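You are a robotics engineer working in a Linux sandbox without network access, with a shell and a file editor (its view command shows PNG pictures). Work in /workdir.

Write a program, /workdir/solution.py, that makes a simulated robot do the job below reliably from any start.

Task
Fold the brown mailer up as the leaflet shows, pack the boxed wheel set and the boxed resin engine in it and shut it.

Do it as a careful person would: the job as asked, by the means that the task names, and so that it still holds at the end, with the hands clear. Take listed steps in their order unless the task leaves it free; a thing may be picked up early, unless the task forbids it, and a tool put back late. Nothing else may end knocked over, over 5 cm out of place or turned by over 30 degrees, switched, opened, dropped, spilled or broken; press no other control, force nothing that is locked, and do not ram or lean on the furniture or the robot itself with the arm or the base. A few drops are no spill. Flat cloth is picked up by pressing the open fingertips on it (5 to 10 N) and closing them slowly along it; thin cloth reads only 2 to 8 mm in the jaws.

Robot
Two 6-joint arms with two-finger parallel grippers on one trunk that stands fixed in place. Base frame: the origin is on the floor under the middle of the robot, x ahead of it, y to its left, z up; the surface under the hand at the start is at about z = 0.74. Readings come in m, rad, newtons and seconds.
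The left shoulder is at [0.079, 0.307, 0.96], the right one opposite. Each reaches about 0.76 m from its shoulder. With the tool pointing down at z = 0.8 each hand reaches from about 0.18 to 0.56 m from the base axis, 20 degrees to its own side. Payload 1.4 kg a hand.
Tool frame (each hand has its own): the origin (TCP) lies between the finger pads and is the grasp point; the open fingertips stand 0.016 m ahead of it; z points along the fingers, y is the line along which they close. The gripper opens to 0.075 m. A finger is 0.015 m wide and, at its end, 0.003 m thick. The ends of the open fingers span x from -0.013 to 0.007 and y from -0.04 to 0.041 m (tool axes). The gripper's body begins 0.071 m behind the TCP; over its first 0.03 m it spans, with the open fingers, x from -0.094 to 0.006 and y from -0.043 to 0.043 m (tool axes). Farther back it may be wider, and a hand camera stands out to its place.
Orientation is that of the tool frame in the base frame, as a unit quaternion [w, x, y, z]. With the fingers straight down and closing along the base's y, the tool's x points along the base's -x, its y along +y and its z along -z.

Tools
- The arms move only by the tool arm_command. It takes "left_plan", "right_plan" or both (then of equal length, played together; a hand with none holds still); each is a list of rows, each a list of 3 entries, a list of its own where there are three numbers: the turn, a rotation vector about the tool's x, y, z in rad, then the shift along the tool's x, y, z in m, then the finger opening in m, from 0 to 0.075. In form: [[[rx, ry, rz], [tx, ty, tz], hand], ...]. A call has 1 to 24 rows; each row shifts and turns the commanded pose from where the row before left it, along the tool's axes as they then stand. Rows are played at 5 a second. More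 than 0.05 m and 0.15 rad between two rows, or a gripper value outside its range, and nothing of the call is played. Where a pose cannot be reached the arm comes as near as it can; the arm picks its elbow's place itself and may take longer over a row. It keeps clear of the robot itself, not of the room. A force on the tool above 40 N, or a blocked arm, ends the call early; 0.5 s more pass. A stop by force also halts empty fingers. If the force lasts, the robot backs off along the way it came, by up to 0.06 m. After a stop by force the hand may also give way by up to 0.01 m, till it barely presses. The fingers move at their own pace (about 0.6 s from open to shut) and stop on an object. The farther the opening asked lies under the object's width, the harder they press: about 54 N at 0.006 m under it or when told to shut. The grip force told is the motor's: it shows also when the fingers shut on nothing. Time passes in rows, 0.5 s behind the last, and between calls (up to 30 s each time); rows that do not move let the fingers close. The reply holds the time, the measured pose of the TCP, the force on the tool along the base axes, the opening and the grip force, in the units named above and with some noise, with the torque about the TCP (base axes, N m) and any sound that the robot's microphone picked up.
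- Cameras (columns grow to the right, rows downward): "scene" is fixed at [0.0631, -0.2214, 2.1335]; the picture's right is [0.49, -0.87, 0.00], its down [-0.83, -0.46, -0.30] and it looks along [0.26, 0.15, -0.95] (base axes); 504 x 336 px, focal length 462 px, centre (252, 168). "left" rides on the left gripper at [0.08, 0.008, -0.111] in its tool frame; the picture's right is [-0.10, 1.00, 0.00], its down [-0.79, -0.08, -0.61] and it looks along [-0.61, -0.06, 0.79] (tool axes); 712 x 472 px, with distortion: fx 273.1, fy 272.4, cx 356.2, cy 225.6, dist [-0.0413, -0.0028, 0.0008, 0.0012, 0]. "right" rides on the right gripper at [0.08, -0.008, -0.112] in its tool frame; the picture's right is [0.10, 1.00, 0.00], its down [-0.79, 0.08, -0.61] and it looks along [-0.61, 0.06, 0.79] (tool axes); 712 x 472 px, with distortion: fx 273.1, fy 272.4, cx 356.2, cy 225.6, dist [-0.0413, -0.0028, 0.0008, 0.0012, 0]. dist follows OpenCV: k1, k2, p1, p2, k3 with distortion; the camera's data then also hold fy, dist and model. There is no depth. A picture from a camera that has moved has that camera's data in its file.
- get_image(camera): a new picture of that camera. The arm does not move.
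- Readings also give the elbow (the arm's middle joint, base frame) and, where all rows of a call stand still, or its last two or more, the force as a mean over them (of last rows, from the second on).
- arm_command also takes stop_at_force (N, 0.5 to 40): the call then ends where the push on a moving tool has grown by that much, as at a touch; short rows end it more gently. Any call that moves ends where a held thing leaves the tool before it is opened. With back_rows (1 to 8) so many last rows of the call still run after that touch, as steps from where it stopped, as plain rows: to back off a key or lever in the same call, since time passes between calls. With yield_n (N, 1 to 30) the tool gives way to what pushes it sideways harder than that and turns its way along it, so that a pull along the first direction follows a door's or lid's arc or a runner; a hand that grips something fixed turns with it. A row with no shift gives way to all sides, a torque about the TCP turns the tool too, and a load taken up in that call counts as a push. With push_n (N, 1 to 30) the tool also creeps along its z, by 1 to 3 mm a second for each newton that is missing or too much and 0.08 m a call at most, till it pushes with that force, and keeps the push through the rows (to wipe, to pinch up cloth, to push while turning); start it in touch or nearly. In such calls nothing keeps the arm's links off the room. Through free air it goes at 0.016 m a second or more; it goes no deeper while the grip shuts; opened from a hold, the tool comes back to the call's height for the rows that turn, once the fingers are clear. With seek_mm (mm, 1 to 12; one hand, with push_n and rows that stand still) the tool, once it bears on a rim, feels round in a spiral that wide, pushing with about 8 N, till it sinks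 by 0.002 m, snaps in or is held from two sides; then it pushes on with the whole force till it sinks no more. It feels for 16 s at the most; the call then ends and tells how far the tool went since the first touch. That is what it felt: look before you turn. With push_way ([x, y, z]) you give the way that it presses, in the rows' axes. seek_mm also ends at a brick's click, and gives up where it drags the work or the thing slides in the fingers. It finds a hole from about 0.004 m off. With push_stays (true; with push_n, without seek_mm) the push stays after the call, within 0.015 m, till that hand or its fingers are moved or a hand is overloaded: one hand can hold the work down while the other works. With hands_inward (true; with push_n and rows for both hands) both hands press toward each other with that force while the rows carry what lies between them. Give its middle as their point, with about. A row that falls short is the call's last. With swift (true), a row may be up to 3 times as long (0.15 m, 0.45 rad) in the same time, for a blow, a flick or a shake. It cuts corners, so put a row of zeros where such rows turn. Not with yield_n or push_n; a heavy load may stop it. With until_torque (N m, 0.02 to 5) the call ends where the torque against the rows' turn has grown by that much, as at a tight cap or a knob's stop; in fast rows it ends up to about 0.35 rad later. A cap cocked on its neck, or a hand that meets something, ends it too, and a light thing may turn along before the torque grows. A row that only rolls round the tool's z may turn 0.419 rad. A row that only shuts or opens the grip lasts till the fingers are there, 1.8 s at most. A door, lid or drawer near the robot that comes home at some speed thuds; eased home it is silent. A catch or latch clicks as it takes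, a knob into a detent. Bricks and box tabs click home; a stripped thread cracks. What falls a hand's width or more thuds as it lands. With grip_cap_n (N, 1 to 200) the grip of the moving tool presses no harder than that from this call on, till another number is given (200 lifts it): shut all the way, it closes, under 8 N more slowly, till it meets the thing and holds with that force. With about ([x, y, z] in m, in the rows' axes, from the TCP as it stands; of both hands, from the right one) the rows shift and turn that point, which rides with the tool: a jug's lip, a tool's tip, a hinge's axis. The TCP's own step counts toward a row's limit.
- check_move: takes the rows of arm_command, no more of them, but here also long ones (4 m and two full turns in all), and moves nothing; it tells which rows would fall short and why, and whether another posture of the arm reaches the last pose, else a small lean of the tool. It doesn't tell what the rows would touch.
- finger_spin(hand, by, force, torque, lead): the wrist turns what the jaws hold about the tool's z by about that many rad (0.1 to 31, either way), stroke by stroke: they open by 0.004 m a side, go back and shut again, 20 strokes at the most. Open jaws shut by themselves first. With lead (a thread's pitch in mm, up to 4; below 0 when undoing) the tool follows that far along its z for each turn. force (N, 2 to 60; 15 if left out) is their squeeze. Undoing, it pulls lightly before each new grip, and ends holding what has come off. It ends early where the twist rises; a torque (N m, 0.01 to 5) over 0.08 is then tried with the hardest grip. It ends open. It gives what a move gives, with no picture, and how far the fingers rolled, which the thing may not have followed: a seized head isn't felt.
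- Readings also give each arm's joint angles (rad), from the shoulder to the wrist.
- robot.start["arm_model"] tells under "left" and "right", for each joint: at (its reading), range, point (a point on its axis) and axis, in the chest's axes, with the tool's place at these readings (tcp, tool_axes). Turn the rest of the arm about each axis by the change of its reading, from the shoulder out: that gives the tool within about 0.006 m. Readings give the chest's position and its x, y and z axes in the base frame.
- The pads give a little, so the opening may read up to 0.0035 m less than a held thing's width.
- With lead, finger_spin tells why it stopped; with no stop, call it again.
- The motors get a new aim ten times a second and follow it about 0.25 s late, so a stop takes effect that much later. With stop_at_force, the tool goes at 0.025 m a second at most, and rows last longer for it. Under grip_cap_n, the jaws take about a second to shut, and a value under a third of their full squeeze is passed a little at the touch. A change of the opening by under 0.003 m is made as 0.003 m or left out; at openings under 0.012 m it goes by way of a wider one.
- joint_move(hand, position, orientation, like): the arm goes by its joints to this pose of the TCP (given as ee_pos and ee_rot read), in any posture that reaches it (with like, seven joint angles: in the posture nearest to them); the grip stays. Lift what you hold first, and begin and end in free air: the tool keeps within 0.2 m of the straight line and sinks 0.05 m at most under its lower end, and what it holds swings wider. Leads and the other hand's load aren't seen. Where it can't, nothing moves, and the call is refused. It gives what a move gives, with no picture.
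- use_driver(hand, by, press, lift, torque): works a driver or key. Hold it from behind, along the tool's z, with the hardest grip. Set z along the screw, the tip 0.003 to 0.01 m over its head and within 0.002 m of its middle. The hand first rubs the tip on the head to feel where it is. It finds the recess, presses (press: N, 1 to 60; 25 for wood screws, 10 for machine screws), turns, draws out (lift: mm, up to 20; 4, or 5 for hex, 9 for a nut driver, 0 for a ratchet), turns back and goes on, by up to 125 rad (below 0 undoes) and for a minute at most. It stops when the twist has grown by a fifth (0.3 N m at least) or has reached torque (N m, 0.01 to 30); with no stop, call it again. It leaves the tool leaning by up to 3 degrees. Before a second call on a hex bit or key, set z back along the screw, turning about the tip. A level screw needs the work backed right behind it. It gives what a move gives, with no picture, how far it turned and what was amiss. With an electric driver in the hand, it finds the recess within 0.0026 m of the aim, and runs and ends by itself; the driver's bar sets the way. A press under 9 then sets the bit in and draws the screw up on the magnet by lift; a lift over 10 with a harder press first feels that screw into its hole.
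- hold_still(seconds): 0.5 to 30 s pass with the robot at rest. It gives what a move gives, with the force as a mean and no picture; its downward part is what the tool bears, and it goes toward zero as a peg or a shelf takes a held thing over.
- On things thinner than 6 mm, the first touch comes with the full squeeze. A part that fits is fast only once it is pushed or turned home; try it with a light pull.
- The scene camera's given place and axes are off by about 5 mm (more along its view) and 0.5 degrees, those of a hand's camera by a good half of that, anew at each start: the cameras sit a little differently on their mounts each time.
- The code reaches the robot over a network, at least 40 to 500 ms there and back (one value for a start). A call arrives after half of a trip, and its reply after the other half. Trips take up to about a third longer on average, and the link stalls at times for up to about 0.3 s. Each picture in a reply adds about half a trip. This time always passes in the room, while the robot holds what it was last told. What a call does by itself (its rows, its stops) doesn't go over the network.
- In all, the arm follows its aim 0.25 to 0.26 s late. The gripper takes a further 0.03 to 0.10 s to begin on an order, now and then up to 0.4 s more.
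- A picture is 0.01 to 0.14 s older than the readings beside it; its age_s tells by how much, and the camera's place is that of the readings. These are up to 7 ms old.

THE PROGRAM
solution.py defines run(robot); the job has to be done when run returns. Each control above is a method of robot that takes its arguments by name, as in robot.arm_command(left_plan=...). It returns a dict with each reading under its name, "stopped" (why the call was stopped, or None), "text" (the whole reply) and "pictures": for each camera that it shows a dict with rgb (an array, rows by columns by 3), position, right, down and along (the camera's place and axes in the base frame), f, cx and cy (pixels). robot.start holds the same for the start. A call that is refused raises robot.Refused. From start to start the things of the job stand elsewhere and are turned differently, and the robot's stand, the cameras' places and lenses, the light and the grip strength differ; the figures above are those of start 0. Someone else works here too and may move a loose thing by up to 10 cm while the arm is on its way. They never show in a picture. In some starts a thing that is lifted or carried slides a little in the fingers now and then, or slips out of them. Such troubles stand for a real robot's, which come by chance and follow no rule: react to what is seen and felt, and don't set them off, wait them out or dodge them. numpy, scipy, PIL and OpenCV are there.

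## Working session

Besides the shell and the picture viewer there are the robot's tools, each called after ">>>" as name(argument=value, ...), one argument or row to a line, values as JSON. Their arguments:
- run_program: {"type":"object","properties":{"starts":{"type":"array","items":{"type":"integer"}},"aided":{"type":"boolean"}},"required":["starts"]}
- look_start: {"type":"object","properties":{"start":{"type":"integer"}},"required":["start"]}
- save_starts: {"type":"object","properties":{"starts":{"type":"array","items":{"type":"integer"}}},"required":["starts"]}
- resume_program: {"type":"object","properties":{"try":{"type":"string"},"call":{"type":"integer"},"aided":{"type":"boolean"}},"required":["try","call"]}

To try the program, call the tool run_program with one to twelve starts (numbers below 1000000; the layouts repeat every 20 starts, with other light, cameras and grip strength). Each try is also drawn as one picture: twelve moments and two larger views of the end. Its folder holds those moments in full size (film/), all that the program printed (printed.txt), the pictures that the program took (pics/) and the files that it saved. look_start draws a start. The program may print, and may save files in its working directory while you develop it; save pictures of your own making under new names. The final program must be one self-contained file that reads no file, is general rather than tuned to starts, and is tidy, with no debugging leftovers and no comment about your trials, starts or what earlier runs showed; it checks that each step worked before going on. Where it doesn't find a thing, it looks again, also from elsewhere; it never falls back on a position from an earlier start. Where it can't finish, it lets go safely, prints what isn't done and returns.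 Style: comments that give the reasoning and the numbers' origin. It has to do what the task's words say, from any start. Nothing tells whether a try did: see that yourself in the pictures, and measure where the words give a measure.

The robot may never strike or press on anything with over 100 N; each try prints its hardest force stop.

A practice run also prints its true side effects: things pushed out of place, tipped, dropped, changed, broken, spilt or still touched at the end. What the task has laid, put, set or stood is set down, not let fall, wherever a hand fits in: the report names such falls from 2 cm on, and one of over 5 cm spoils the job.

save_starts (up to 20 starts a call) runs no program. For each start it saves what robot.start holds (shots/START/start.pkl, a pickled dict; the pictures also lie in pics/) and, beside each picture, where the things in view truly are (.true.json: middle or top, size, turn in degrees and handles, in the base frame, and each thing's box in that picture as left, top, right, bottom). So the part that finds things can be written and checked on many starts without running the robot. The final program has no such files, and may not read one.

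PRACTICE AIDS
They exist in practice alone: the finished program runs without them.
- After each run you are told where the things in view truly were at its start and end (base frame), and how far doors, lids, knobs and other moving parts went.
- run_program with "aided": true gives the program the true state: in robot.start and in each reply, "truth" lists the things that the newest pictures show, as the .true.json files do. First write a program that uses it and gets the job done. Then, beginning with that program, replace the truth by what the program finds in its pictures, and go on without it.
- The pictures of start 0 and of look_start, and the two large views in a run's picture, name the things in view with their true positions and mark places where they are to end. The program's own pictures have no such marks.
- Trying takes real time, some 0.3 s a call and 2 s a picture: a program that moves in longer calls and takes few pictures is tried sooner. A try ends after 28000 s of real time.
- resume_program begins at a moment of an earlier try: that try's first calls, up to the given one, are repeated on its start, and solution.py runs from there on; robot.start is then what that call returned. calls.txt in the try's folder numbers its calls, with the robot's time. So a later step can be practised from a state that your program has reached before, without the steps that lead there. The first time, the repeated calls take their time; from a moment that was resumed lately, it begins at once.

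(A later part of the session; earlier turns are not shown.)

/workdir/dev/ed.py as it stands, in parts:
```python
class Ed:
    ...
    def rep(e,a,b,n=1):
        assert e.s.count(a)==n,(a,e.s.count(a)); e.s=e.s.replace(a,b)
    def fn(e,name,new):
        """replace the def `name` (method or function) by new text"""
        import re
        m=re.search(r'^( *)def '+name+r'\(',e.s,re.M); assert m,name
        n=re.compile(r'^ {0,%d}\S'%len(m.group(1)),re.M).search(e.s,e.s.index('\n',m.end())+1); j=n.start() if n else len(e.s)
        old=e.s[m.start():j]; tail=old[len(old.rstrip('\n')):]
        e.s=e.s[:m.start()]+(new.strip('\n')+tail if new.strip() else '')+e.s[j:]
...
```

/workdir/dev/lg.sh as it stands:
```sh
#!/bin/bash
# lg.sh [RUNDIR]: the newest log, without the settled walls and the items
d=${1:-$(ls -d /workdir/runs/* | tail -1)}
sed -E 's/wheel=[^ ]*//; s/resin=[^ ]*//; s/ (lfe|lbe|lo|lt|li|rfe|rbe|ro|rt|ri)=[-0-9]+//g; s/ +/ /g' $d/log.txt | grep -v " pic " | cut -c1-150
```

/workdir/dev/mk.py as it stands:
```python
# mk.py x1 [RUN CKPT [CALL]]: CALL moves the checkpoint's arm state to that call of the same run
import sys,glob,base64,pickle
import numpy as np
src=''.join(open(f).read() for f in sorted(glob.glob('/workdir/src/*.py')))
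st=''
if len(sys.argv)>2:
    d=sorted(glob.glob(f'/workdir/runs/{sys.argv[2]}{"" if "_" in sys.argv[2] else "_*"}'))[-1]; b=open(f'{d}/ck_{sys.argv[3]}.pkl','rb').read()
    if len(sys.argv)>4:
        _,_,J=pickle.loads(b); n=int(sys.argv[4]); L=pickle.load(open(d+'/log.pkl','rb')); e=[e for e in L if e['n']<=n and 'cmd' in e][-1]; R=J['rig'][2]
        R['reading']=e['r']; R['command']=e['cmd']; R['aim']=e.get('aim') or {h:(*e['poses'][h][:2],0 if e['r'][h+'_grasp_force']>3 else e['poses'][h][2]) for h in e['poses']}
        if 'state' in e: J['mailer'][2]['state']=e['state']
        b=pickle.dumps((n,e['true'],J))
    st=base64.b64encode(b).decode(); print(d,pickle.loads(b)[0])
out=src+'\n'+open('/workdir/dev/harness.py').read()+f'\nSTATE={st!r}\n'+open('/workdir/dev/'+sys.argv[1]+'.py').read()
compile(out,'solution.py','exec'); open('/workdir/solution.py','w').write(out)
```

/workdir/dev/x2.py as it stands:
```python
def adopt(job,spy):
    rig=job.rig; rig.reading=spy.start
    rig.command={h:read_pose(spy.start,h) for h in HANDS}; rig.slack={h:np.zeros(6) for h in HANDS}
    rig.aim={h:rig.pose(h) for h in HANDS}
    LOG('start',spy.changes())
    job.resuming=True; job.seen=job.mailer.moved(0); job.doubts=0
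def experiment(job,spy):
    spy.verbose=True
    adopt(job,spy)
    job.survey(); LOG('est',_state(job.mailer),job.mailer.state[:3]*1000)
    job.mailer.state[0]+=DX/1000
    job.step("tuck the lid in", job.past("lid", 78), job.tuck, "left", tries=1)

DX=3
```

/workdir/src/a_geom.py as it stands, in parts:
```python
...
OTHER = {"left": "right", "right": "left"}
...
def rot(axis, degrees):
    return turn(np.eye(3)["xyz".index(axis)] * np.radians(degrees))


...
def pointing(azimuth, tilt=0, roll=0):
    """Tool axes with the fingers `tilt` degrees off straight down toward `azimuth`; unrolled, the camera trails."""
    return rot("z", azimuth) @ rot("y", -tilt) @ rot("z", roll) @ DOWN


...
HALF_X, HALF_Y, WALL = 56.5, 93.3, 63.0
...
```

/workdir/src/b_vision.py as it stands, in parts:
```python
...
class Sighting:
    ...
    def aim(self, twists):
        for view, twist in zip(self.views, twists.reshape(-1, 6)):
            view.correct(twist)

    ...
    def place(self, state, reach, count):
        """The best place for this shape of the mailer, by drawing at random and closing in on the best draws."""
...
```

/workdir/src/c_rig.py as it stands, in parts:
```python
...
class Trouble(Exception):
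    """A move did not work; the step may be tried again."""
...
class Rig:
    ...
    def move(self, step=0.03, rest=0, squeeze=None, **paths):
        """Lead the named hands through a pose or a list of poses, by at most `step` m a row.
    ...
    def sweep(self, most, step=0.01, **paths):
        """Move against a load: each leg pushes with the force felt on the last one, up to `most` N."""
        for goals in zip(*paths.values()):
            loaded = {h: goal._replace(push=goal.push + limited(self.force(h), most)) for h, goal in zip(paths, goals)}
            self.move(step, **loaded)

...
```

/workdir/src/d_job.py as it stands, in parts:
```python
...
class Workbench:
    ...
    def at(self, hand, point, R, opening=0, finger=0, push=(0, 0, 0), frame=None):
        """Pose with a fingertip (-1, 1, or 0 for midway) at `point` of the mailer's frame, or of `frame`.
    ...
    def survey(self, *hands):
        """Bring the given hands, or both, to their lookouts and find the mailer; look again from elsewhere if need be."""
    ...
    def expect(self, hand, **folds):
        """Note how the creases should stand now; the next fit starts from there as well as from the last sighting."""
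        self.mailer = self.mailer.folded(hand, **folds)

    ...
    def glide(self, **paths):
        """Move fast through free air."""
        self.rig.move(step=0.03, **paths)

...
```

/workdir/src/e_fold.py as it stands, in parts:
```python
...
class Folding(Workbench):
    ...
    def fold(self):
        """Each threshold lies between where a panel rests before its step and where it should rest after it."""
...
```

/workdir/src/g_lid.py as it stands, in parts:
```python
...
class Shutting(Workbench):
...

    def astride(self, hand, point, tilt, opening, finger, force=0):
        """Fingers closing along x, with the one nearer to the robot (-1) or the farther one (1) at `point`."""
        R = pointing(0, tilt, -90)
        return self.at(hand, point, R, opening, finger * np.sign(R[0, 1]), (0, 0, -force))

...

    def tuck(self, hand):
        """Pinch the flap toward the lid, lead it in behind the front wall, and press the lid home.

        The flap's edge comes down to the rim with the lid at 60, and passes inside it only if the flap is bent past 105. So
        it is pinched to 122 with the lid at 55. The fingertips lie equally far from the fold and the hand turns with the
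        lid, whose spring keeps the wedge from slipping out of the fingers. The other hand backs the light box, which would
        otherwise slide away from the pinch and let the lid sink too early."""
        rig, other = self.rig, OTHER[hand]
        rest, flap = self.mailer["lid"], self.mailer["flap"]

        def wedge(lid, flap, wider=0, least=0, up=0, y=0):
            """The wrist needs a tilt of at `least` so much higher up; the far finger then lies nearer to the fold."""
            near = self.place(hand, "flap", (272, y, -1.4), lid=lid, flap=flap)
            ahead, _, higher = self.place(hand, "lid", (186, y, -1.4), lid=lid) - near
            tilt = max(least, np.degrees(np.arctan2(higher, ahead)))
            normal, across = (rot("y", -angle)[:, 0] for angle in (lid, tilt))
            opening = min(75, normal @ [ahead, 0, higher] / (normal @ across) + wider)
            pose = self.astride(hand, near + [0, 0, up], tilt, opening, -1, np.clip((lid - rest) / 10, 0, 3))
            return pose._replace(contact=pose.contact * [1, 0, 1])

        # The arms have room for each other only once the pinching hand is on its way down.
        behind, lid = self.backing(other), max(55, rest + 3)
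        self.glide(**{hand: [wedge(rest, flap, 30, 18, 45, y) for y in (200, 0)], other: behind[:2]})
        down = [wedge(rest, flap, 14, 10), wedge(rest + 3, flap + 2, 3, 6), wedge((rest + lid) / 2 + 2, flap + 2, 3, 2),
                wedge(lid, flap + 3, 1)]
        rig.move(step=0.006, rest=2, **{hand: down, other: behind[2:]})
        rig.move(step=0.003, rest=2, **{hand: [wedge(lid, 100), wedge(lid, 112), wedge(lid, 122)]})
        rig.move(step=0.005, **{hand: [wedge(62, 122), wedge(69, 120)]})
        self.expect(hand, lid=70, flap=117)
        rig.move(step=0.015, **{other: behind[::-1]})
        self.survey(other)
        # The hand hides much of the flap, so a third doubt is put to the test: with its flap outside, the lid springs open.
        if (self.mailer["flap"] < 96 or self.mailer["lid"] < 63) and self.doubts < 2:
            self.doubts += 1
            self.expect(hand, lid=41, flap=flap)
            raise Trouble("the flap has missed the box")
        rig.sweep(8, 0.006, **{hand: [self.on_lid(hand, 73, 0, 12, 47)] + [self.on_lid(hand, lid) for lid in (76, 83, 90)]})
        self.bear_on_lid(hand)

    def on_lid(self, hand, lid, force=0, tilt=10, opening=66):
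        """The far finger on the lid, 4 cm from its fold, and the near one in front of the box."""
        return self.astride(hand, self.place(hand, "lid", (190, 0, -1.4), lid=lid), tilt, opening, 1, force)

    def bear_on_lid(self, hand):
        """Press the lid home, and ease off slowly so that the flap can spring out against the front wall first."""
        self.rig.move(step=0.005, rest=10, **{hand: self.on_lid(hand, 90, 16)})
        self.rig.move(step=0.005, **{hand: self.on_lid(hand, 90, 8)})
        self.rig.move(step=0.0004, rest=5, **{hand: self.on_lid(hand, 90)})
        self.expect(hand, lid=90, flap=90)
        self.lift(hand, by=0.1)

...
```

>>> resume_program(
  try="103_start234",
  call=548,
  aided=true,
)

```text
start 234: the program ran to its end; ended at 1198 s after 23 calls; force stops 0; side effects: none; picture: runs/113_start234/film.png
truly, at the start (base frame, m): brown mailer middle [0.253, -0.026, 0.741], turned -116.0 degrees; boxed wheel set middle [0.446, 0.226, 0.749], turned -135.0 degrees; brown mailer inside top [0.256, -0.028, 0.743], turned -116.0 degrees; boxed resin engine middle [0.469, -0.28, 0.749], turned -44.0 degrees; brown mailer left wall top middle [0.323, 0.117, 0.741], turned to 0.0 degrees (shut 90.0, open 0.0); brown mailer left inner wall middle [0.339, 0.148, 0.741], turned to 0.0 degrees (shut 90.0, open 0.0); brown mailer left outer wall middle [0.308, 0.086, 0.741], turned to -0.0 degrees (shut 90.0, open 0.0); brown mailer left front ear middle [0.226, 0.115, 0.741], turned to -0.0 degrees (shut 90.0, open 0.0); brown mailer left back ear middle [0.381, 0.038, 0.741], turned to 0.0 degrees (shut 90.0, open 0.0); brown mailer front wall middle [0.174, 0.012, 0.741], turned to 0.0 degrees (shut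 90.0, open 0.0); brown mailer back wall middle [0.332, -0.065, 0.741], turned to -0.0 degrees (shut 90.0, open 0.0); brown mailer left lid wing middle [0.456, -0.009, 0.741], turned to 0.0 degrees (shut 90.0, open 0.0); brown mailer lid middle [0.409, -0.104, 0.741], turned to -0.0 degrees (shut 90.0, open 0.0); brown mailer right inner wall middle [0.167, -0.2, 0.741], turned to 0.0 degrees (shut 90.0, open 0.0); brown mailer right front ear middle [0.124, -0.091, 0.741], turned to -0.0 degrees (shut 90.0, open 0.0); brown mailer right outer wall middle [0.197, -0.138, 0.741], turned to -0.0 degrees (shut 90.0, open 0.0)
truly, at the end (base frame, m): brown mailer left wall top middle [0.377, 0.088, 0.804], turned to 92.7 degrees (shut 90.0, open 0.0); brown mailer right wall top middle [0.375, -0.093, 0.804], turned to 92.7 degrees (shut 90.0, open 0.0); brown mailer left outer wall middle [0.377, 0.091, 0.773], turned to 89.6 degrees (shut 90.0, open 0.0); brown mailer right outer wall middle [0.375, -0.096, 0.773], turned to 89.6 degrees (shut 90.0, open 0.0); brown mailer left lid wing middle [0.378, 0.078, 0.779], turned to 92.7 degrees (shut 90.0, open 0.0); brown mailer right lid wing middle [0.376, -0.083, 0.779], turned to 93.4 degrees (shut 90.0, open 0.0); brown mailer left inner wall middle [0.377, 0.084, 0.773], turned to 86.6 degrees (shut 90.0, open 0.0); brown mailer right inner wall middle [0.375, -0.089, 0.773], turned to 86.7 degrees (shut 90.0, open 0.0); brown mailer lid middle [0.376, -0.003, 0.802], turned to 91.2 degrees (shut 90.0, open 0.0); brown mailer front wall middle [0.319, -0.002, 0.773], turned to 89.2 degrees (shut 90.0, open 0.0); mailer leaflet middle [0.667, -0.039, 0.873], turned -90.0 degrees
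truly, parts that move: brown mailer left wall top turns from 90 (shut) to 0 (open) degrees: 0 at the start, 0 to 92.8 on the way, 92.7 at the end; brown mailer left inner wall turns from 90 (shut) to 0 (open) degrees: 0 at the start, 0 to 86.6 on the way, 86.6 at the end; brown mailer left outer wall turns from 90 (shut) to 0 (open) degrees: -0 at the start, -0 to 89.6 on the way, 89.6 at the end; brown mailer left front ear turns from 90 (shut) to 0 (open) degrees: -0 at the start, -0 to 89.5 on the way, 89.5 at the end; brown mailer left back ear turns from 90 (shut) to 0 (open) degrees: 0 at the start, 0 to 0 on the way, 0 at the end; brown mailer front wall turns from 90 (shut) to 0 (open) degrees: 0 at the start, 0 to 90.3 on the way, 89.2 at the end; brown mailer back wall turns from 90 (shut) to 0 (open) degrees: -0 at the start, -0 to 91.2 on the way, 91.2 at the end; brown mailer left lid wing turns from 90 (shut) to 0 (open) degrees: 0 at the start, 0 to 92.7 on the way, 92.7 at the end
```

```bash
cd /workdir; dev/lg.sh | head -16
```

```text
start M=(381,-3,0,-1,0) rw=93 T=78
554 L -47,209,243 F0.3,-0.3,-1.1 R -48,209,243 F-0.2,-0.1,-0.8 
 M (381, -3, 0, -1, 0) F=90 B=91 L=31 T=78 lw=93 rw=93|lw+9
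est F=90 B=90 L=33 T=80 lw=102 rw=98 [381.4 -5. -9.1]
STEP 556 tuck the lid in t=1150
557 L -45,2,184|27,2,207 F-0.5,0.2,0.8 g75/0 R 78,69,48 F-0.6,2.4,0.7 
558 L -63,-1,98|4,-1,106 F0.1,0.2,-2.8 g67/0 R 60,18,32 F-0.3,0.9,0.1 M=(382,-3,0,-1,0) T=88 L=51 
559 L -45,1,81|-5,1,99 F1.5,0.2,-2.0 g44/1 M=(383,-3,0,0,0) T=113 L=61 
560 L -45,2,61|-10,1,88 F1.9,-0.0,-3.8 g44/0 T=114 L=71 
561 R 88,148,96 F0.3,0.5,0.1 
562 R -51,208,241 F-0.4,0.6,0.1 
 M (383, -3, 0, 0, 0) F=90 B=91 L=71 T=114 lw=93 rw=93|T+10
565 L -54,1,73|-7,1,84 F0.2,0.0,-2.0 g48/0 M=(385,-3,0,-1,0) T=102 L=73 
566 L -68,-2,71|-4,-1,84 F-1.4,-0.2,-1.4 g66/0 M=(384,-3,0,0,0) T=103 L=71 
567 L -79,-1,63|-14,-1,75 F-1.2,-0.1,-1.8 g66/1 M=(376,-3,0,0,0) T=99 L=80 
568 L -80,-1,57|-15,-1,68 F-0.6,0.2,-2.9 g66/1 T=94 L=85 F=89 
```

```bash
cd /workdir && sed -i 's/^DX=.*/DX=2/' dev/x2.py; python3 dev/mk.py x2 104_start234 553
```

```text
/workdir/runs/104_start234 553
```

>>> resume_program(
  try="103_start234",
  call=598,
  aided=true,
)

```text
start 234: the program ran to its end; ended at 1298 s after 22 calls; force stops 0; side effects: none; picture: runs/114_start234/film.png
truly, at the start (base frame, m): brown mailer middle [0.253, -0.026, 0.741], turned -116.0 degrees; boxed wheel set middle [0.446, 0.226, 0.749], turned -135.0 degrees; brown mailer inside top [0.256, -0.028, 0.743], turned -116.0 degrees; boxed resin engine middle [0.469, -0.28, 0.749], turned -44.0 degrees; brown mailer left wall top middle [0.323, 0.117, 0.741], turned to 0.0 degrees (shut 90.0, open 0.0); brown mailer left inner wall middle [0.339, 0.148, 0.741], turned to 0.0 degrees (shut 90.0, open 0.0); brown mailer left outer wall middle [0.308, 0.086, 0.741], turned to -0.0 degrees (shut 90.0, open 0.0); brown mailer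 left front ear middle [0.226, 0.115, 0.741], turned to -0.0 degrees (shut 90.0, open 0.0); brown mailer left back ear middle [0.381, 0.038, 0.741], turned to 0.0 degrees (shut 90.0, open 0.0); brown mailer front wall middle [0.174, 0.012, 0.741], turned to 0.0 degrees (shut 90.0, open 0.0); brown mailer back wall middle [0.332, -0.065, 0.741], turned to -0.0 degrees (shut 90.0, open 0.0); brown mailer left lid wing middle [0.456, -0.009, 0.741], turned to 0.0 degrees (shut 90.0, open 0.0); brown mailer lid middle [0.409, -0.104, 0.741], turned to -0.0 degrees (shut 90.0, open 0.0); brown mailer right inner wall middle [0.167, -0.2, 0.741], turned to 0.0 degrees (shut 90.0, open 0.0); brown mailer right front ear middle [0.124, -0.091, 0.741], turned to -0.0 degrees (shut 90.0, open 0.0); brown mailer right outer wall middle [0.197, -0.138, 0.741], turned to -0.0 degrees (shut 90.0, open 0.0)
truly, at the end (base frame, m): brown mailer middle [0.444, -0.007, 0.741], turned -93.0 degrees; boxed wheel set middle [0.441, 0.03, 0.752], turned 177.0 degrees; boxed resin engine middle [0.441, -0.043, 0.752], turned -2.0 degrees; brown mailer left lid wing middle [0.445, 0.074, 0.818], turned to 92.6 degrees (shut 90.0, open 0.0); brown mailer right lid wing middle [0.437, -0.087, 0.818], turned to 93.2 degrees (shut 90.0, open 0.0); brown mailer left wall top middle [0.449, 0.083, 0.804], turned to 92.6 degrees (shut 90.0, open 0.0); brown mailer right wall top middle [0.439, -0.097, 0.804], turned to 92.5 degrees (shut 90.0, open 0.0); brown mailer left outer wall middle [0.449, 0.086, 0.773], turned to 89.6 degrees (shut 90.0, open 0.0); brown mailer right outer wall middle [0.439, -0.1, 0.773], turned to 89.6 degrees (shut 90.0, open 0.0); brown mailer tuck flap middle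 [0.39, -0.004, 0.849], turned to 78.3 degrees (shut 90.0, open 0.0); brown mailer left inner wall middle [0.449, 0.079, 0.773], turned to 86.7 degrees (shut 90.0, open 0.0); brown mailer right inner wall middle [0.44, -0.093, 0.773], turned to 86.8 degrees (shut 90.0, open 0.0); brown mailer lid middle [0.455, -0.008, 0.836], turned to 53.5 degrees (shut 90.0, open 0.0); brown mailer front wall middle [0.388, -0.004, 0.773], turned to 90.7 degrees (shut 90.0, open 0.0); brown mailer back wall middle [0.5, -0.01, 0.773], turned to 91.1 degrees (shut 90.0, open 0.0); mailer leaflet middle [0.667, -0.039, 0.873], turned -90.0 degrees
truly, parts that move: brown mailer left wall top turns from 90 (shut) to 0 (open) degrees: 0 at the start, 0 to 92.8 on the way, 92.6 at the end; brown mailer left inner wall turns from 90 (shut) to 0 (open) degrees: 0 at the start, 0 to 86.7 on the way, 86.7 at the end; brown mailer left outer wall turns from 90 (shut) to 0 (open) degrees: -0 at the start, -0 to 89.6 on the way, 89.6 at the end; brown mailer left front ear turns from 90 (shut) to 0 (open) degrees: -0 at the start, -0 to -0 on the way, -0 at the end; brown mailer left back ear turns from 90 (shut) to 0 (open) degrees: 0 at the start, 0 to 0 on the way, 0 at the end; brown mailer front wall turns from 90 (shut) to 0 (open) degrees: 0 at the start, 0 to 91.2 on the way, 90.7 at the end; brown mailer back wall turns from 90 (shut) to 0 (open) degrees: -0 at the start, -0 to 91.2 on the way, 91.1 at the end; brown mailer left lid wing turns from 90 (shut) to 0 (open) degrees: 0 at the start, 0 to 92.7 on the way, 92.6 at the end
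EXC
```

```bash
cd /workdir; dev/lg.sh | head -32
```

```text
start M=(426,-2,0,0,0) rw=93 T=66 L=54 F=91
554 L -50,211,241 F0.5,-0.3,-1.1 R -49,211,240 F-0.0,-0.2,-0.1 
 M (426, -2, 0, 0, 0) F=91 B=91 L=54 T=66 lw=93 rw=93|s0.81
557 L -52,212,237 F0.0,0.4,0.6 R -49,210,240 F0.1,0.1,-0.0 
 M (426, -2, 0, 0, 0) F=91 B=91 L=54 T=66 lw=93 rw=93|lw+11 rw+11
est F=90 B=90 L=55 T=63 lw=104 rw=104 [428.9 -4.7 -10.2]
STEP 559 tuck the lid in t=1259
560 L -71,3,153|-0,2,177 F-0.2,-0.1,-0.0 g75/0 R 78,75,44 F-0.2,0.2,0.0 
561 L -73,-0,100|2,-0,101 F0.3,0.1,-0.6 g75/0 R 60,20,31 F-0.1,0.1,-0.2 T=72 L=55 
562 L -49,2,80|-10,1,99 F3.7,-0.1,-2.3 g43/2 M=(433,-2,0,-1,0) T=98 L=64 
563 L -49,1,65|-13,-0,92 F4.5,-0.1,-4.2 g45/2 M=(439,-2,0,-2,0) T=93 L=70 
564 R 89,150,95 F0.3,-0.1,-0.0 M=(443,-7,0,-3,0) T=92 
565 R -50,210,240 F-0.1,-0.0,-0.0 M=(444,-7,0,-3,0) 
 M (444, -7, 0, -3, 0) F=91 B=91 L=70 T=92 lw=93 rw=93|lw+12 rw+10
TROUBLE the flap has missed the box
568 L -67,1,61|-19,3,98 F-0.6,0.1,0.2 g60/0 R -66,204,239|-51,211,239 F-0.1,-0.0,0.2 g16/0 T=90 L=66 
569 L -95,1,121|-48,2,158 F-0.8,0.3,0.6 g60/0 R -80,233,277|-66,240,277 F-0.1,-0.1,0.1 g16/0 T=78 L=54 
570 L -93,2,211|-46,4,249 F-1.0,0.2,0.3 g60/0 R -81,235,277|-66,242,278 F0.3,-0.1,-0.4 g16/0 
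571 L -169,422,183 F0.1,0.1,0.0 
572 R -126,416,183 F-0.1,-0.1,0.4 
573 L -48,210,240 F-0.2,-0.1,0.3 R -51,211,238 F-0.1,0.2,0.4 
 M (444, -7, 0, -3, 0) F=91 B=91 L=54 T=78 lw=93 rw=93|lw+12 rw+22
[('experiment', 'job.step("tuck the lid in", job.past("lid", 78), job.tuck, "'), ('_step', 'return _step0(job,what,done,act,*a,**k)'), ('step', 'raise
CKPT end 575
```

```bash
cd /workdir && python3 - <<'EOF'
exec(open('/workdir/dev/ed.py').read())
with Ed('g_') as e:
    e.rep('def astride(self, hand, point, tilt, opening, finger, force=0):','def astride(self, hand, point, tilt, opening, finger, push=(0, 0, 0)):')
    e.rep('finger * np.sign(R[0, 1]), (0, 0, -force))','finger * np.sign(R[0, 1]), push)')
    e.rep('tilt, opening, 1, force)','tilt, opening, 1, (0, 0, -force))')
    e.fn('backing','''
    def backing(self, hand, gap=0, y=20, z=30, force=0):
        """The flat side of the shut fingers `gap` mm behind the back wall; the camera then hangs clear of the box."""
        return self.at(hand, (HALF_X + 2 + gap, y, z), pointing(gap / 2 - 92, 55, 90), push=(-force, 0, 0))
''')
    e.fn('tuck','''
    def tuck(self, hand):
        """Pinch the flap toward the lid, lead it in behind the front wall, and press the lid home.

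        The flap's edge comes down to the rim with the lid at 60, and passes inside it only if the flap is bent past 105. So
        it is pinched to 122 with the lid at 50. The fingertips lie equally far from the fold and the hand turns with the
        lid, whose spring keeps the wedge from slipping out of the fingers. The other hand backs the light box, which would
        otherwise slide away from the pinch and let the lid sink too early."""
        rig, other = self.rig, OTHER[hand]
        rest, flap = self.mailer["lid"], self.mailer["flap"]

        def wedge(lid, flap, wider=0, least=0, up=0, y=0, force=0):
            """The wrist needs a tilt of at `least` so much higher up; the far finger then lies nearer to the fold."""
            near = self.place(hand, "flap", (272, y, -1.4), lid=lid, flap=flap)
            ahead, _, higher = self.place(hand, "lid", (186, y, -1.4), lid=lid) - near
            tilt = max(least, np.degrees(np.arctan2(higher, ahead)))
            normal, across = (rot("y", -angle)[:, 0] for angle in (lid, tilt))
            opening = min(75, normal @ [ahead, 0, higher] / (normal @ across) + wider)
            pose = self.astride(hand, near + [0, 0, up], tilt, opening, -1, (force, 0, -np.clip((lid - rest) / 10, 0, 3)))
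            return pose._replace(contact=pose.contact * [1, 0, 1])

        # The arms have room for each other only once the pinching hand is on its way down.
        behind = [self.backing(other, *a) for a in ((30, 150, 95), (20, 75, 45), (14, 60, 35), (7, 35), (0,))]
        self.glide(**{hand: [wedge(rest, flap, 30, 18, 45, y) for y in (200, 0)], other: behind[:2]})
        lid = max(50, rest + 3)
        down = [wedge(rest, flap, 14, 10), wedge(rest + 3, flap + 2, 3, 6), wedge((rest + lid) / 2 + 2, flap + 2, 3, 4),
                wedge(lid, flap + 3, 1, 2)]
        rig.move(step=0.006, rest=2, **{hand: down, other: behind[2:]})
        # The flap resists with about 1 N for each 25 degrees.
        forces = {bent: np.clip((bent - flap) / 25, 0, 2.5) for bent in (100, 112, 122)}
        rig.move(step=0.003, rest=2, **{hand: [wedge(lid, bent, force=force) for bent, force in forces.items()],
                                        other: [self.backing(other, force=force / 2) for force in forces.values()]})
        rig.move(step=0.005, **{hand: [wedge(62, 122, force=forces[122]), wedge(69, 120)], other: [rig.aim[other], behind[-1]]})
        self.expect(hand, lid=70, flap=117)
        rig.move(step=0.015, **{other: behind[::-1]})
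        self.survey(other)
        # The hand hides much of the flap, so a third doubt is put to the test: with its flap outside, the lid springs open.
        if (self.mailer["flap"] < 96 or self.mailer["lid"] < 63) and self.doubts < 2:
            self.doubts += 1
            self.expect(hand, lid=41, flap=flap)
            raise Trouble("the flap has missed the box")
        rig.sweep(8, 0.006, **{hand: [self.on_lid(hand, 73, 0, 12, 47)] + [self.on_lid(hand, lid) for lid in (76, 83, 90)]})
        self.bear_on_lid(hand)
''')
EOF
sed -i 's/^DX=.*/DX=3/' dev/x2.py; python3 dev/mk.py x2 104_start234 553
```

```text
/workdir/runs/104_start234 553
```

>>> resume_program(
  try="103_start234",
  call=548,
  aided=true,
)

```text
start 234: the program ran to its end; ended at 1200 s after 23 calls; force stops 0; side effects: none; picture: runs/115_start234/film.png
truly, at the start (base frame, m): brown mailer middle [0.253, -0.026, 0.741], turned -116.0 degrees; boxed wheel set middle [0.446, 0.226, 0.749], turned -135.0 degrees; brown mailer inside top [0.256, -0.028, 0.743], turned -116.0 degrees; boxed resin engine middle [0.469, -0.28, 0.749], turned -44.0 degrees; brown mailer left wall top middle [0.323, 0.117, 0.741], turned to 0.0 degrees (shut 90.0, open 0.0); brown mailer left inner wall middle [0.339, 0.148, 0.741], turned to 0.0 degrees (shut 90.0, open 0.0); brown mailer left outer wall middle [0.308, 0.086, 0.741], turned to -0.0 degrees (shut 90.0, open 0.0); brown mailer left front ear middle [0.226, 0.115, 0.741], turned to -0.0 degrees (shut 90.0, open 0.0); brown mailer left back ear middle [0.381, 0.038, 0.741], turned to 0.0 degrees (shut 90.0, open 0.0); brown mailer front wall middle [0.174, 0.012, 0.741], turned to 0.0 degrees (shut 90.0,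 open 0.0); brown mailer back wall middle [0.332, -0.065, 0.741], turned to -0.0 degrees (shut 90.0, open 0.0); brown mailer left lid wing middle [0.456, -0.009, 0.741], turned to 0.0 degrees (shut 90.0, open 0.0); brown mailer lid middle [0.409, -0.104, 0.741], turned to -0.0 degrees (shut 90.0, open 0.0); brown mailer right inner wall middle [0.167, -0.2, 0.741], turned to 0.0 degrees (shut 90.0, open 0.0); brown mailer right front ear middle [0.124, -0.091, 0.741], turned to -0.0 degrees (shut 90.0, open 0.0); brown mailer right outer wall middle [0.197, -0.138, 0.741], turned to -0.0 degrees (shut 90.0, open 0.0)
truly, at the end (base frame, m): brown mailer left wall top middle [0.376, 0.087, 0.804], turned to 92.7 degrees (shut 90.0, open 0.0); brown mailer right wall top middle [0.372, -0.093, 0.804], turned to 92.7 degrees (shut 90.0, open 0.0); brown mailer left outer wall middle [0.376, 0.091, 0.773], turned to 89.6 degrees (shut 90.0, open 0.0); brown mailer right outer wall middle [0.371, -0.096, 0.773], turned to 89.6 degrees (shut 90.0, open 0.0); brown mailer left lid wing middle [0.377, 0.078, 0.779], turned to 92.7 degrees (shut 90.0, open 0.0); brown mailer right lid wing middle [0.373, -0.084, 0.779], turned to 93.4 degrees (shut 90.0, open 0.0); brown mailer left inner wall middle [0.376, 0.083, 0.773], turned to 86.6 degrees (shut 90.0, open 0.0); brown mailer right inner wall middle [0.372, -0.089, 0.773], turned to 86.7 degrees (shut 90.0, open 0.0); brown mailer lid middle [0.374, -0.003, 0.802], turned to 91.3 degrees (shut 90.0, open 0.0); brown mailer front wall middle [0.317, -0.002, 0.773], turned to 89.3 degrees (shut 90.0, open 0.0); mailer leaflet middle [0.667, -0.039, 0.873], turned -90.0 degrees
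truly, parts that move: brown mailer left wall top turns from 90 (shut) to 0 (open) degrees: 0 at the start, 0 to 92.8 on the way, 92.7 at the end; brown mailer left inner wall turns from 90 (shut) to 0 (open) degrees: 0 at the start, 0 to 86.6 on the way, 86.6 at the end; brown mailer left outer wall turns from 90 (shut) to 0 (open) degrees: -0 at the start, -0 to 89.6 on the way, 89.6 at the end; brown mailer left front ear turns from 90 (shut) to 0 (open) degrees: -0 at the start, -0 to 89.5 on the way, 89.5 at the end; brown mailer left back ear turns from 90 (shut) to 0 (open) degrees: 0 at the start, 0 to 0 on the way, 0 at the end; brown mailer front wall turns from 90 (shut) to 0 (open) degrees: 0 at the start, 0 to 90.3 on the way, 89.3 at the end; brown mailer back wall turns from 90 (shut) to 0 (open) degrees: -0 at the start, -0 to 91.2 on the way, 91.1 at the end; brown mailer left lid wing turns from 90 (shut) to 0 (open) degrees: 0 at the start, 0 to 92.7 on the way, 92.7 at the end
```

```bash
cd /workdir; dev/lg.sh | sed -n '4,13p;$p'; dev/lg.sh | tail -2
```

```text
est F=90 B=90 L=33 T=79 lw=93 rw=98 [382.5 -5.1 -11.1]
STEP 556 tuck the lid in t=1150
557 L -45,1,186|26,1,209 F-0.6,0.4,0.4 g74/0 R 79,70,49 F-0.1,1.4,0.2 
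558 L -60,0,105|4,-0,107 F-0.2,-0.0,-0.8 g64/0 R 58,17,32 F0.1,0.5,0.1 M=(382,-4,0,-1,0) T=87 L=49 
559 L -36,0,92|5,0,107 F1.7,-0.0,-1.6 g44/1 R 58,16,32 F-1.0,1.7,0.5 T=122 L=50 
560 L -41,0,61|-7,0,88 F-0.3,0.3,-2.8 g44/2 R 59,16,32 F-0.1,1.4,0.3 T=123 L=68 
561 R 89,146,96 F-0.9,1.9,0.6 T=122 L=69 
562 R -51,209,242 F0.3,-0.0,-0.8 
 M (382, -4, 0, -1, 0) F=90 B=91 L=69 T=122 lw=93 rw=93
565 L -53,-0,76|-8,-0,86 F-1.1,0.1,-2.6 g45/3 M=(381,-4,0,-1,0) T=108 L=70 
CKPT end 576
 M (374, -3, 0, -1, 0) F=89 B=91 L=91 T=88 lw=93 rw=93
CKPT end 576
```

>>> resume_program(
  try="103_start234",
  call=564,
  aided=true,
)

```text
start 234: the program ran to its end; ended at 1231 s after 23 calls; force stops 0; side effects: none; picture: runs/116_start234/film.png
truly, at the start (base frame, m): brown mailer middle [0.253, -0.026, 0.741], turned -116.0 degrees; boxed wheel set middle [0.446, 0.226, 0.749], turned -135.0 degrees; brown mailer inside top [0.256, -0.028, 0.743], turned -116.0 degrees; boxed resin engine middle [0.469, -0.28, 0.749], turned -44.0 degrees; brown mailer left wall top middle [0.323, 0.117, 0.741], turned to 0.0 degrees (shut 90.0, open 0.0); brown mailer left inner wall middle [0.339, 0.148, 0.741], turned to 0.0 degrees (shut 90.0, open 0.0); brown mailer left outer wall middle [0.308, 0.086, 0.741], turned to -0.0 degrees (shut 90.0, open 0.0); brown mailer left front ear middle [0.226, 0.115, 0.741], turned to -0.0 degrees (shut 90.0, open 0.0); brown mailer left back ear middle [0.381, 0.038, 0.741], turned to 0.0 degrees (shut 90.0, open 0.0); brown mailer front wall middle [0.174, 0.012, 0.741], turned to 0.0 degrees (shut 90.0, open 0.0); brown mailer back wall middle [0.332, -0.065, 0.741], turned to -0.0 degrees (shut 90.0, open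 0.0); brown mailer left lid wing middle [0.456, -0.009, 0.741], turned to 0.0 degrees (shut 90.0, open 0.0); brown mailer lid middle [0.409, -0.104, 0.741], turned to -0.0 degrees (shut 90.0, open 0.0); brown mailer right inner wall middle [0.167, -0.2, 0.741], turned to 0.0 degrees (shut 90.0, open 0.0); brown mailer right front ear middle [0.124, -0.091, 0.741], turned to -0.0 degrees (shut 90.0, open 0.0); brown mailer right outer wall middle [0.197, -0.138, 0.741], turned to -0.0 degrees (shut 90.0, open 0.0)
truly, at the end (base frame, m): brown mailer left wall top middle [0.386, 0.09, 0.804], turned to 92.7 degrees (shut 90.0, open 0.0); brown mailer right wall top middle [0.381, -0.09, 0.804], turned to 92.6 degrees (shut 90.0, open 0.0); brown mailer left outer wall middle [0.386, 0.093, 0.773], turned to 89.6 degrees (shut 90.0, open 0.0); brown mailer left lid wing middle [0.387, 0.081, 0.779], turned to 92.7 degrees (shut 90.0, open 0.0); brown mailer left inner wall middle [0.386, 0.086, 0.773], turned to 86.7 degrees (shut 90.0, open 0.0); brown mailer right outer wall middle [0.381, -0.094, 0.773], turned to 89.6 degrees (shut 90.0, open 0.0); brown mailer right lid wing middle [0.383, -0.081, 0.779], turned to 93.3 degrees (shut 90.0, open 0.0); brown mailer right inner wall middle [0.382, -0.087, 0.773], turned to 86.7 degrees (shut 90.0, open 0.0); brown mailer lid middle [0.384, 0.0, 0.802], turned to 91.2 degrees (shut 90.0, open 0.0); brown mailer front wall middle [0.327, 0.001, 0.773], turned to 89.2 degrees (shut 90.0, open 0.0); mailer leaflet middle [0.667, -0.039, 0.873], turned -90.0 degrees
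truly, parts that move: brown mailer left wall top turns from 90 (shut) to 0 (open) degrees: 0 at the start, 0 to 92.8 on the way, 92.7 at the end; brown mailer left inner wall turns from 90 (shut) to 0 (open) degrees: 0 at the start, 0 to 86.7 on the way, 86.7 at the end; brown mailer left outer wall turns from 90 (shut) to 0 (open) degrees: -0 at the start, -0 to 89.6 on the way, 89.6 at the end; brown mailer left front ear turns from 90 (shut) to 0 (open) degrees: -0 at the start, -0 to -0 on the way, -0 at the end; brown mailer left back ear turns from 90 (shut) to 0 (open) degrees: 0 at the start, 0 to 0 on the way, 0 at the end; brown mailer front wall turns from 90 (shut) to 0 (open) degrees: 0 at the start, 0 to 91.1 on the way, 89.2 at the end; brown mailer back wall turns from 90 (shut) to 0 (open) degrees: -0 at the start, -0 to 91.2 on the way, 91.2 at the end; brown mailer left lid wing turns from 90 (shut) to 0 (open) degrees: 0 at the start, 0 to 92.7 on the way, 92.7 at the end
```

```bash
cd /workdir; dev/lg.sh | head -16; dev/lg.sh | tail -2
```

```text
start M=(389,-2,0,-1,0) rw=93 T=78 L=44 F=91
554 L -45,209,244 F0.1,-0.2,-1.0 R -49,209,241 F-0.4,0.2,0.1 
 M (389, -2, 0, -1, 0) F=91 B=91 L=44 T=78 lw=93 rw=93|rw+10
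est F=90 B=90 L=46 T=74 lw=92 rw=103 [391.2 -5.5 -18.4]
STEP 556 tuck the lid in t=1183
557 L -59,-2,164|12,-2,187 F-0.1,0.1,0.4 g75/0 R 79,74,47 F0.3,-0.3,-0.2 
558 L -64,-1,111|2,-1,113 F0.3,0.0,-0.6 g66/0 R 58,19,31 F-0.4,0.8,-0.0 T=80 L=48 
559 L -34,0,94|7,1,110 F2.5,-0.1,-1.0 g44/1 R 58,18,32 F-1.0,0.5,0.0 M=(391,-2,0,-1,0) T=122 B=90 L=51 
560 L -41,-1,61|-6,-1,88 F1.0,0.0,-2.2 g44/2 R 59,19,31 F-0.2,0.5,-0.0 L=69 
561 R 89,150,97 F-0.3,-0.1,-0.3 
562 R -52,210,241 F0.4,-0.2,-1.0 B=91 
 M (391, -2, 0, -1, 0) F=91 B=91 L=69 T=122 lw=93 rw=93|rw+9
565 L -48,-2,79|-4,-2,90 F-0.1,-0.0,-2.3 g45/2 M=(392,-2,0,-1,0) T=111 L=66 
566 L -70,-3,69|-6,-2,82 F-1.2,0.0,-1.1 g66/1 M=(388,-1,0,-1,0) T=103 L=73 F=90 
567 L -76,-2,65|-11,-2,76 F-1.1,0.1,-1.7 g66/1 M=(385,-1,0,-1,0) T=100 L=78 
568 L -76,-2,58|-12,-2,69 F-0.4,0.1,-2.9 g66/1 T=95 L=84 
 M (384, 0, 0, -1, 0) F=89 B=91 L=91 T=88 lw=93 rw=93|rw+9
CKPT end 576
```

>>> resume_program(
  try="103_start234",
  call=598,
  aided=true,
)

```text
start 234: the program ran to its end; ended at 1308 s after 26 calls; force stops 0; side effects: none; picture: runs/117_start234/film.png
truly, at the start (base frame, m): brown mailer middle [0.253, -0.026, 0.741], turned -116.0 degrees; boxed wheel set middle [0.446, 0.226, 0.749], turned -135.0 degrees; brown mailer inside top [0.256, -0.028, 0.743], turned -116.0 degrees; boxed resin engine middle [0.469, -0.28, 0.749], turned -44.0 degrees; brown mailer left wall top middle [0.323, 0.117, 0.741], turned to 0.0 degrees (shut 90.0, open 0.0); brown mailer left inner wall middle [0.339, 0.148, 0.741], turned to 0.0 degrees (shut 90.0, open 0.0); brown mailer left outer wall middle [0.308, 0.086, 0.741], turned to -0.0 degrees (shut 90.0, open 0.0); brown mailer left front ear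 middle [0.226, 0.115, 0.741], turned to -0.0 degrees (shut 90.0, open 0.0); brown mailer left back ear middle [0.381, 0.038, 0.741], turned to 0.0 degrees (shut 90.0, open 0.0); brown mailer front wall middle [0.174, 0.012, 0.741], turned to 0.0 degrees (shut 90.0, open 0.0); brown mailer back wall middle [0.332, -0.065, 0.741], turned to -0.0 degrees (shut 90.0, open 0.0); brown mailer left lid wing middle [0.456, -0.009, 0.741], turned to 0.0 degrees (shut 90.0, open 0.0); brown mailer lid middle [0.409, -0.104, 0.741], turned to -0.0 degrees (shut 90.0, open 0.0); brown mailer right inner wall middle [0.167, -0.2, 0.741], turned to 0.0 degrees (shut 90.0, open 0.0); brown mailer right front ear middle [0.124, -0.091, 0.741], turned to -0.0 degrees (shut 90.0, open 0.0); brown mailer right outer wall middle [0.197, -0.138, 0.741], turned to -0.0 degrees (shut 90.0, open 0.0)
truly, at the end (base frame, m): brown mailer left wall top middle [0.427, 0.089, 0.804], turned to 92.6 degrees (shut 90.0, open 0.0); brown mailer right wall top middle [0.423, -0.091, 0.804], turned to 92.5 degrees (shut 90.0, open 0.0); brown mailer left outer wall middle [0.427, 0.093, 0.773], turned to 89.6 degrees (shut 90.0, open 0.0); brown mailer right outer wall middle [0.423, -0.094, 0.773], turned to 89.6 degrees (shut 90.0, open 0.0); brown mailer left lid wing middle [0.428, 0.08, 0.779], turned to 92.6 degrees (shut 90.0, open 0.0); brown mailer right lid wing middle [0.424, -0.082, 0.779], turned to 93.3 degrees (shut 90.0, open 0.0); brown mailer left inner wall middle [0.427, 0.086, 0.773], turned to 86.7 degrees (shut 90.0, open 0.0); brown mailer right inner wall middle [0.423, -0.087, 0.773], turned to 86.8 degrees (shut 90.0, open 0.0); brown mailer lid middle [0.425, -0.001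, 0.802], turned to 91.4 degrees (shut 90.0, open 0.0); brown mailer front wall middle [0.368, 0.0, 0.773], turned to 89.4 degrees (shut 90.0, open 0.0); mailer leaflet middle [0.667, -0.039, 0.873], turned -90.0 degrees
truly, parts that move: brown mailer left wall top turns from 90 (shut) to 0 (open) degrees: 0 at the start, 0 to 92.7 on the way, 92.6 at the end; brown mailer left inner wall turns from 90 (shut) to 0 (open) degrees: 0 at the start, 0 to 86.7 on the way, 86.7 at the end; brown mailer left outer wall turns from 90 (shut) to 0 (open) degrees: -0 at the start, -0 to 89.6 on the way, 89.6 at the end; brown mailer left front ear turns from 90 (shut) to 0 (open) degrees: -0 at the start, -0 to -0 on the way, -0 at the end; brown mailer left back ear turns from 90 (shut) to 0 (open) degrees: 0 at the start, 0 to 0 on the way, 0 at the end; brown mailer front wall turns from 90 (shut) to 0 (open) degrees: 0 at the start, 0 to 91 on the way, 89.4 at the end; brown mailer back wall turns from 90 (shut) to 0 (open) degrees: -0 at the start, -0 to 91.2 on the way, 91 at the end; brown mailer left lid wing turns from 90 (shut) to 0 (open) degrees: 0 at the start, 0 to 92.6 on the way, 92.6 at the end
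```

```bash
cd /workdir && dev/lg.sh | sed -n '1p;6,16p'; dev/lg.sh | tail -2; sed -i 's/^DX=.*/DX=-5/' dev/x2.py; python3 dev/mk.py x2 104_start234 553
```

```text
start M=(426,-2,0,0,0) rw=93 T=66 L=54 F=91
est F=90 B=90 L=55 T=63 lw=93 rw=104 [428.9 -4.9 -11.1]
STEP 559 tuck the lid in t=1259
560 L -71,3,154|0,3,177 F-0.4,-0.0,-0.1 g75/0 R 79,76,44 F-0.2,-0.1,0.1 
561 L -71,0,100|0,-0,102 F0.2,0.0,-0.7 g72/0 R 58,19,31 F0.3,-0.1,0.0 T=73 L=56 
562 L -36,1,81|3,1,102 F2.5,-0.3,-0.6 g45/1 R 59,18,31 F-0.9,0.1,0.1 M=(430,-2,0,-1,0) T=124 B=90 L=59 
563 L -41,0,60|-6,0,88 F0.2,0.1,-0.8 g45/2 R 61,19,30 F-0.1,0.2,0.1 T=121 L=70 
564 R 89,149,96 F0.6,-0.3,-0.1 T=120 
565 R -50,209,240 F0.2,-0.1,-0.0 
 M (430, -2, 0, -1, 0) F=91 B=90 L=70 T=120 lw=93 rw=93|rw+10
568 L -49,0,81|-5,0,91 F-0.5,-0.0,-1.6 g46/3 T=106 L=66 B=91 
569 L -73,-2,72|-7,-2,84 F-0.7,-0.1,-1.4 g67/0 M=(427,-1,0,-1,0) T=103 L=72 F=90 
 M (425, -1, 0, -1, 0) F=89 B=91 L=91 T=88 lw=93 rw=93|rw+10
CKPT end 579
/workdir/runs/104_start234 553
```

>>> resume_program(
  try="103_start234",
  call=548,
  aided=true,
)

```text
start 234: the program ran to its end; ended at 1198 s after 23 calls; force stops 0; side effects: none; picture: runs/118_start234/film.png
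truly, at the start (base frame, m): brown mailer middle [0.253, -0.026, 0.741], turned -116.0 degrees; boxed wheel set middle [0.446, 0.226, 0.749], turned -135.0 degrees; brown mailer inside top [0.256, -0.028, 0.743], turned -116.0 degrees; boxed resin engine middle [0.469, -0.28, 0.749], turned -44.0 degrees; brown mailer left wall top middle [0.323, 0.117, 0.741], turned to 0.0 degrees (shut 90.0, open 0.0); brown mailer left inner wall middle [0.339, 0.148, 0.741], turned to 0.0 degrees (shut 90.0, open 0.0); brown mailer left outer wall middle [0.308, 0.086, 0.741], turned to -0.0 degrees (shut 90.0, open 0.0); brown mailer left front ear middle [0.226, 0.115, 0.741], turned to -0.0 degrees (shut 90.0, open 0.0); brown mailer left back ear middle [0.381, 0.038, 0.741], turned to 0.0 degrees (shut 90.0, open 0.0); brown mailer front wall middle [0.174, 0.012, 0.741], turned to 0.0 degrees (shut 90.0, open 0.0); brown mailer back wall middle [0.332, -0.065, 0.741], turned to -0.0 degrees (shut 90.0, open 0.0); brown mailer left lid wing middle [0.456, -0.009, 0.741], turned to 0.0 degrees (shut 90.0, open 0.0); brown mailer lid middle [0.409, -0.104, 0.741], turned to -0.0 degrees (shut 90.0, open 0.0); brown mailer right inner wall middle [0.167, -0.2, 0.741], turned to 0.0 degrees (shut 90.0, open 0.0); brown mailer right front ear middle [0.124, -0.091, 0.741], turned to -0.0 degrees (shut 90.0, open 0.0); brown mailer right outer wall middle [0.197, -0.138, 0.741], turned to -0.0 degrees (shut 90.0, open 0.0)
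truly, at the end (base frame, m): brown mailer left wall top middle [0.37, 0.09, 0.804], turned to 92.8 degrees (shut 90.0, open 0.0); brown mailer right wall top middle [0.368, -0.09, 0.804], turned to 92.6 degrees (shut 90.0, open 0.0); brown mailer left outer wall middle [0.371, 0.093, 0.773], turned to 89.6 degrees (shut 90.0, open 0.0); brown mailer left lid wing middle [0.371, 0.081, 0.779], turned to 92.7 degrees (shut 90.0, open 0.0); brown mailer right outer wall middle [0.368, -0.094, 0.773], turned to 89.6 degrees (shut 90.0, open 0.0); brown mailer left inner wall middle [0.37, 0.086, 0.773], turned to 86.6 degrees (shut 90.0, open 0.0); brown mailer right lid wing middle [0.369, -0.081, 0.779], turned to 93.4 degrees (shut 90.0, open 0.0); brown mailer right inner wall middle [0.368, -0.086, 0.773], turned to 86.7 degrees (shut 90.0, open 0.0); brown mailer lid middle [0.37, 0.0, 0.802], turned to 91.2 degrees (shut 90.0, open 0.0); brown mailer front wall middle [0.312, 0.001, 0.773], turned to 89.2 degrees (shut 90.0, open 0.0); mailer leaflet middle [0.667, -0.039, 0.873], turned -90.0 degrees
truly, parts that move: brown mailer left wall top turns from 90 (shut) to 0 (open) degrees: 0 at the start, 0 to 92.8 on the way, 92.8 at the end; brown mailer left inner wall turns from 90 (shut) to 0 (open) degrees: 0 at the start, 0 to 86.6 on the way, 86.6 at the end; brown mailer left outer wall turns from 90 (shut) to 0 (open) degrees: -0 at the start, -0 to 89.6 on the way, 89.6 at the end; brown mailer left front ear turns from 90 (shut) to 0 (open) degrees: -0 at the start, -0 to 89.5 on the way, 89.5 at the end; brown mailer left back ear turns from 90 (shut) to 0 (open) degrees: 0 at the start, 0 to 0 on the way, 0 at the end; brown mailer front wall turns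 from 90 (shut) to 0 (open) degrees: 0 at the start, 0 to 90.3 on the way, 89.2 at the end; brown mailer back wall turns from 90 (shut) to 0 (open) degrees: -0 at the start, -0 to 91.2 on the way, 91.2 at the end; brown mailer left lid wing turns from 90 (shut) to 0 (open) degrees: 0 at the start, 0 to 92.7 on the way, 92.7 at the end
```

```bash
cd /workdir; dev/lg.sh | sed -n '4,16p'; dev/lg.sh | tail -2
```

```text
est F=90 B=90 L=33 T=80 lw=102 rw=97 [381.3 -5.2 -8.2]
STEP 556 tuck the lid in t=1150
557 L -44,2,185|26,2,208 F-0.4,0.3,0.5 g74/0 R 80,70,50 F-0.9,2.2,0.3 
558 L -59,1,107|7,1,110 F-0.3,-0.1,-1.9 g67/0 R 62,18,33 F-0.4,0.2,-0.3 M=(377,-1,0,-1,0) T=82 L=48 
559 L -36,1,92|5,1,107 F2.0,-0.1,-1.6 g44/1 R 60,15,33 F-1.4,1.9,0.4 M=(376,-1,0,0,0) T=119 L=52 
560 L -41,0,61|-7,1,88 F0.1,0.2,-2.6 g44/2 R 61,15,34 F-0.3,1.5,0.3 T=120 L=69 
561 R 88,146,97 F-0.2,1.2,0.4 M=(376,-1,0,-1,0) L=70 
562 R -50,208,242 F0.4,0.0,-0.9 
 M (376, -1, 0, -1, 0) F=90 B=91 L=70 T=120 lw=93 rw=93
565 L -52,-1,77|-8,-1,87 F-0.4,0.2,-2.4 g46/2 M=(376,-2,0,-1,0) T=104 
566 L -74,-2,70|-9,-1,83 F-1.0,0.1,-2.0 g66/0 M=(372,0,0,-1,0) T=103 L=72 
567 L -77,-1,63|-12,-1,75 F-1.0,0.1,-2.2 g66/1 M=(370,0,0,-1,0) T=99 L=80 
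568 L -79,-1,56|-13,-1,68 F-0.6,0.2,-3.1 g66/0 T=94 L=86 F=89 
 M (369, 0, 0, -1, 0) F=89 B=91 L=91 T=88 lw=93 rw=93
CKPT end 576
```

```bash
cd /workdir && python3 - <<'EOF'
import glob,json
out={}
for f in sorted(glob.glob('/workdir/shots/*/**/*.true.json',recursive=True)):
    T=json.load(open(f)); T=T if isinstance(T,list) else next(v for v in T.values() if isinstance(v,list))
    for t in T:
        if 'leaflet' in t['name']: out[int(f.split('/')[3])%20]=(t.get('centre'),t.get('size'),t.get('yaw'))
print(len(out)); 
for k,v in sorted(out.items(),key=lambda kv:kv[1][0][0])[:5]: print(k,v)
EOF
cat src/*.py > solution.py; awk 'length>128{print FILENAME": "FNR}' src/*.py; python3 -m pyflakes solution.py 2>&1 | head; python3 dev/mk.py x1 097_start76 cal && python3 dev/dry.py | grep "dry ok"; cat src/*.py > solution.py; cp solution.py keep/solution_v3.py; rm -rf keep/src_v3; cp -r src keep/src_v3; tail -3 solution.py
```

```text
0
python3.13: No module named pyflakes
/workdir/runs/097_start76 37
dry ok, 1095 s
            print(f"Stopped: {reason}. Not done: {', '.join(what for _, what in stages[i:])}.")
            return
    print("The mailer is folded, packed and shut.")
```

```bash
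cd /workdir && ls shots | head -30 | tr '\n' ' '; ls shots/$(ls shots | head -1) shots/$(ls shots | head -1)/pics 2>/dev/null; grep -l leaflet -r shots --include=*.json | wc -l; python3 - <<'EOF'
import pickle,glob,os
res={}
for f in sorted(glob.glob('/workdir/runs/*/log.pkl'),reverse=True):
    k=int(f.split('start')[1].split('/')[0])%20
    if k in res: continue
    try: L=pickle.load(open(f,'rb'))
    except Exception: continue
    for e in L:
        t=[t for t in (e['r'].get('truth') or []) if 'leaflet' in t['name']]
        if t: res[k]=(t[0]['centre'],t[0].get('size'),t[0].get('tilt')); break
    if len(res)==20: break
for k,v in sorted(res.items(),key=lambda kv:kv[1][0][0]): print(k,v)
EOF
```

```text
0 1 10 11 12 13 14 15 16 17 18 19 2 3 4 5 6 7 8 9 shots/0:
pics
start.pkl

shots/0/pics:
000_left.json
000_left.png
000_left.true.json
000_right.json
000_right.png
000_right.true.json
000_scene.json
000_scene.png
000_scene.true.json
0
14 ([0.667, -0.039, 0.873], [0.42, 0.193, 0.265], 0)
2 ([0.728, -0.074, 0.873], [0.42, 0.193, 0.265], 0)
16 ([0.781, -0.07, 0.873], [0.42, 0.193, 0.265], 0)
3 ([0.825, 0.006, 0.873], [0.42, 0.193, 0.265], 0)
```

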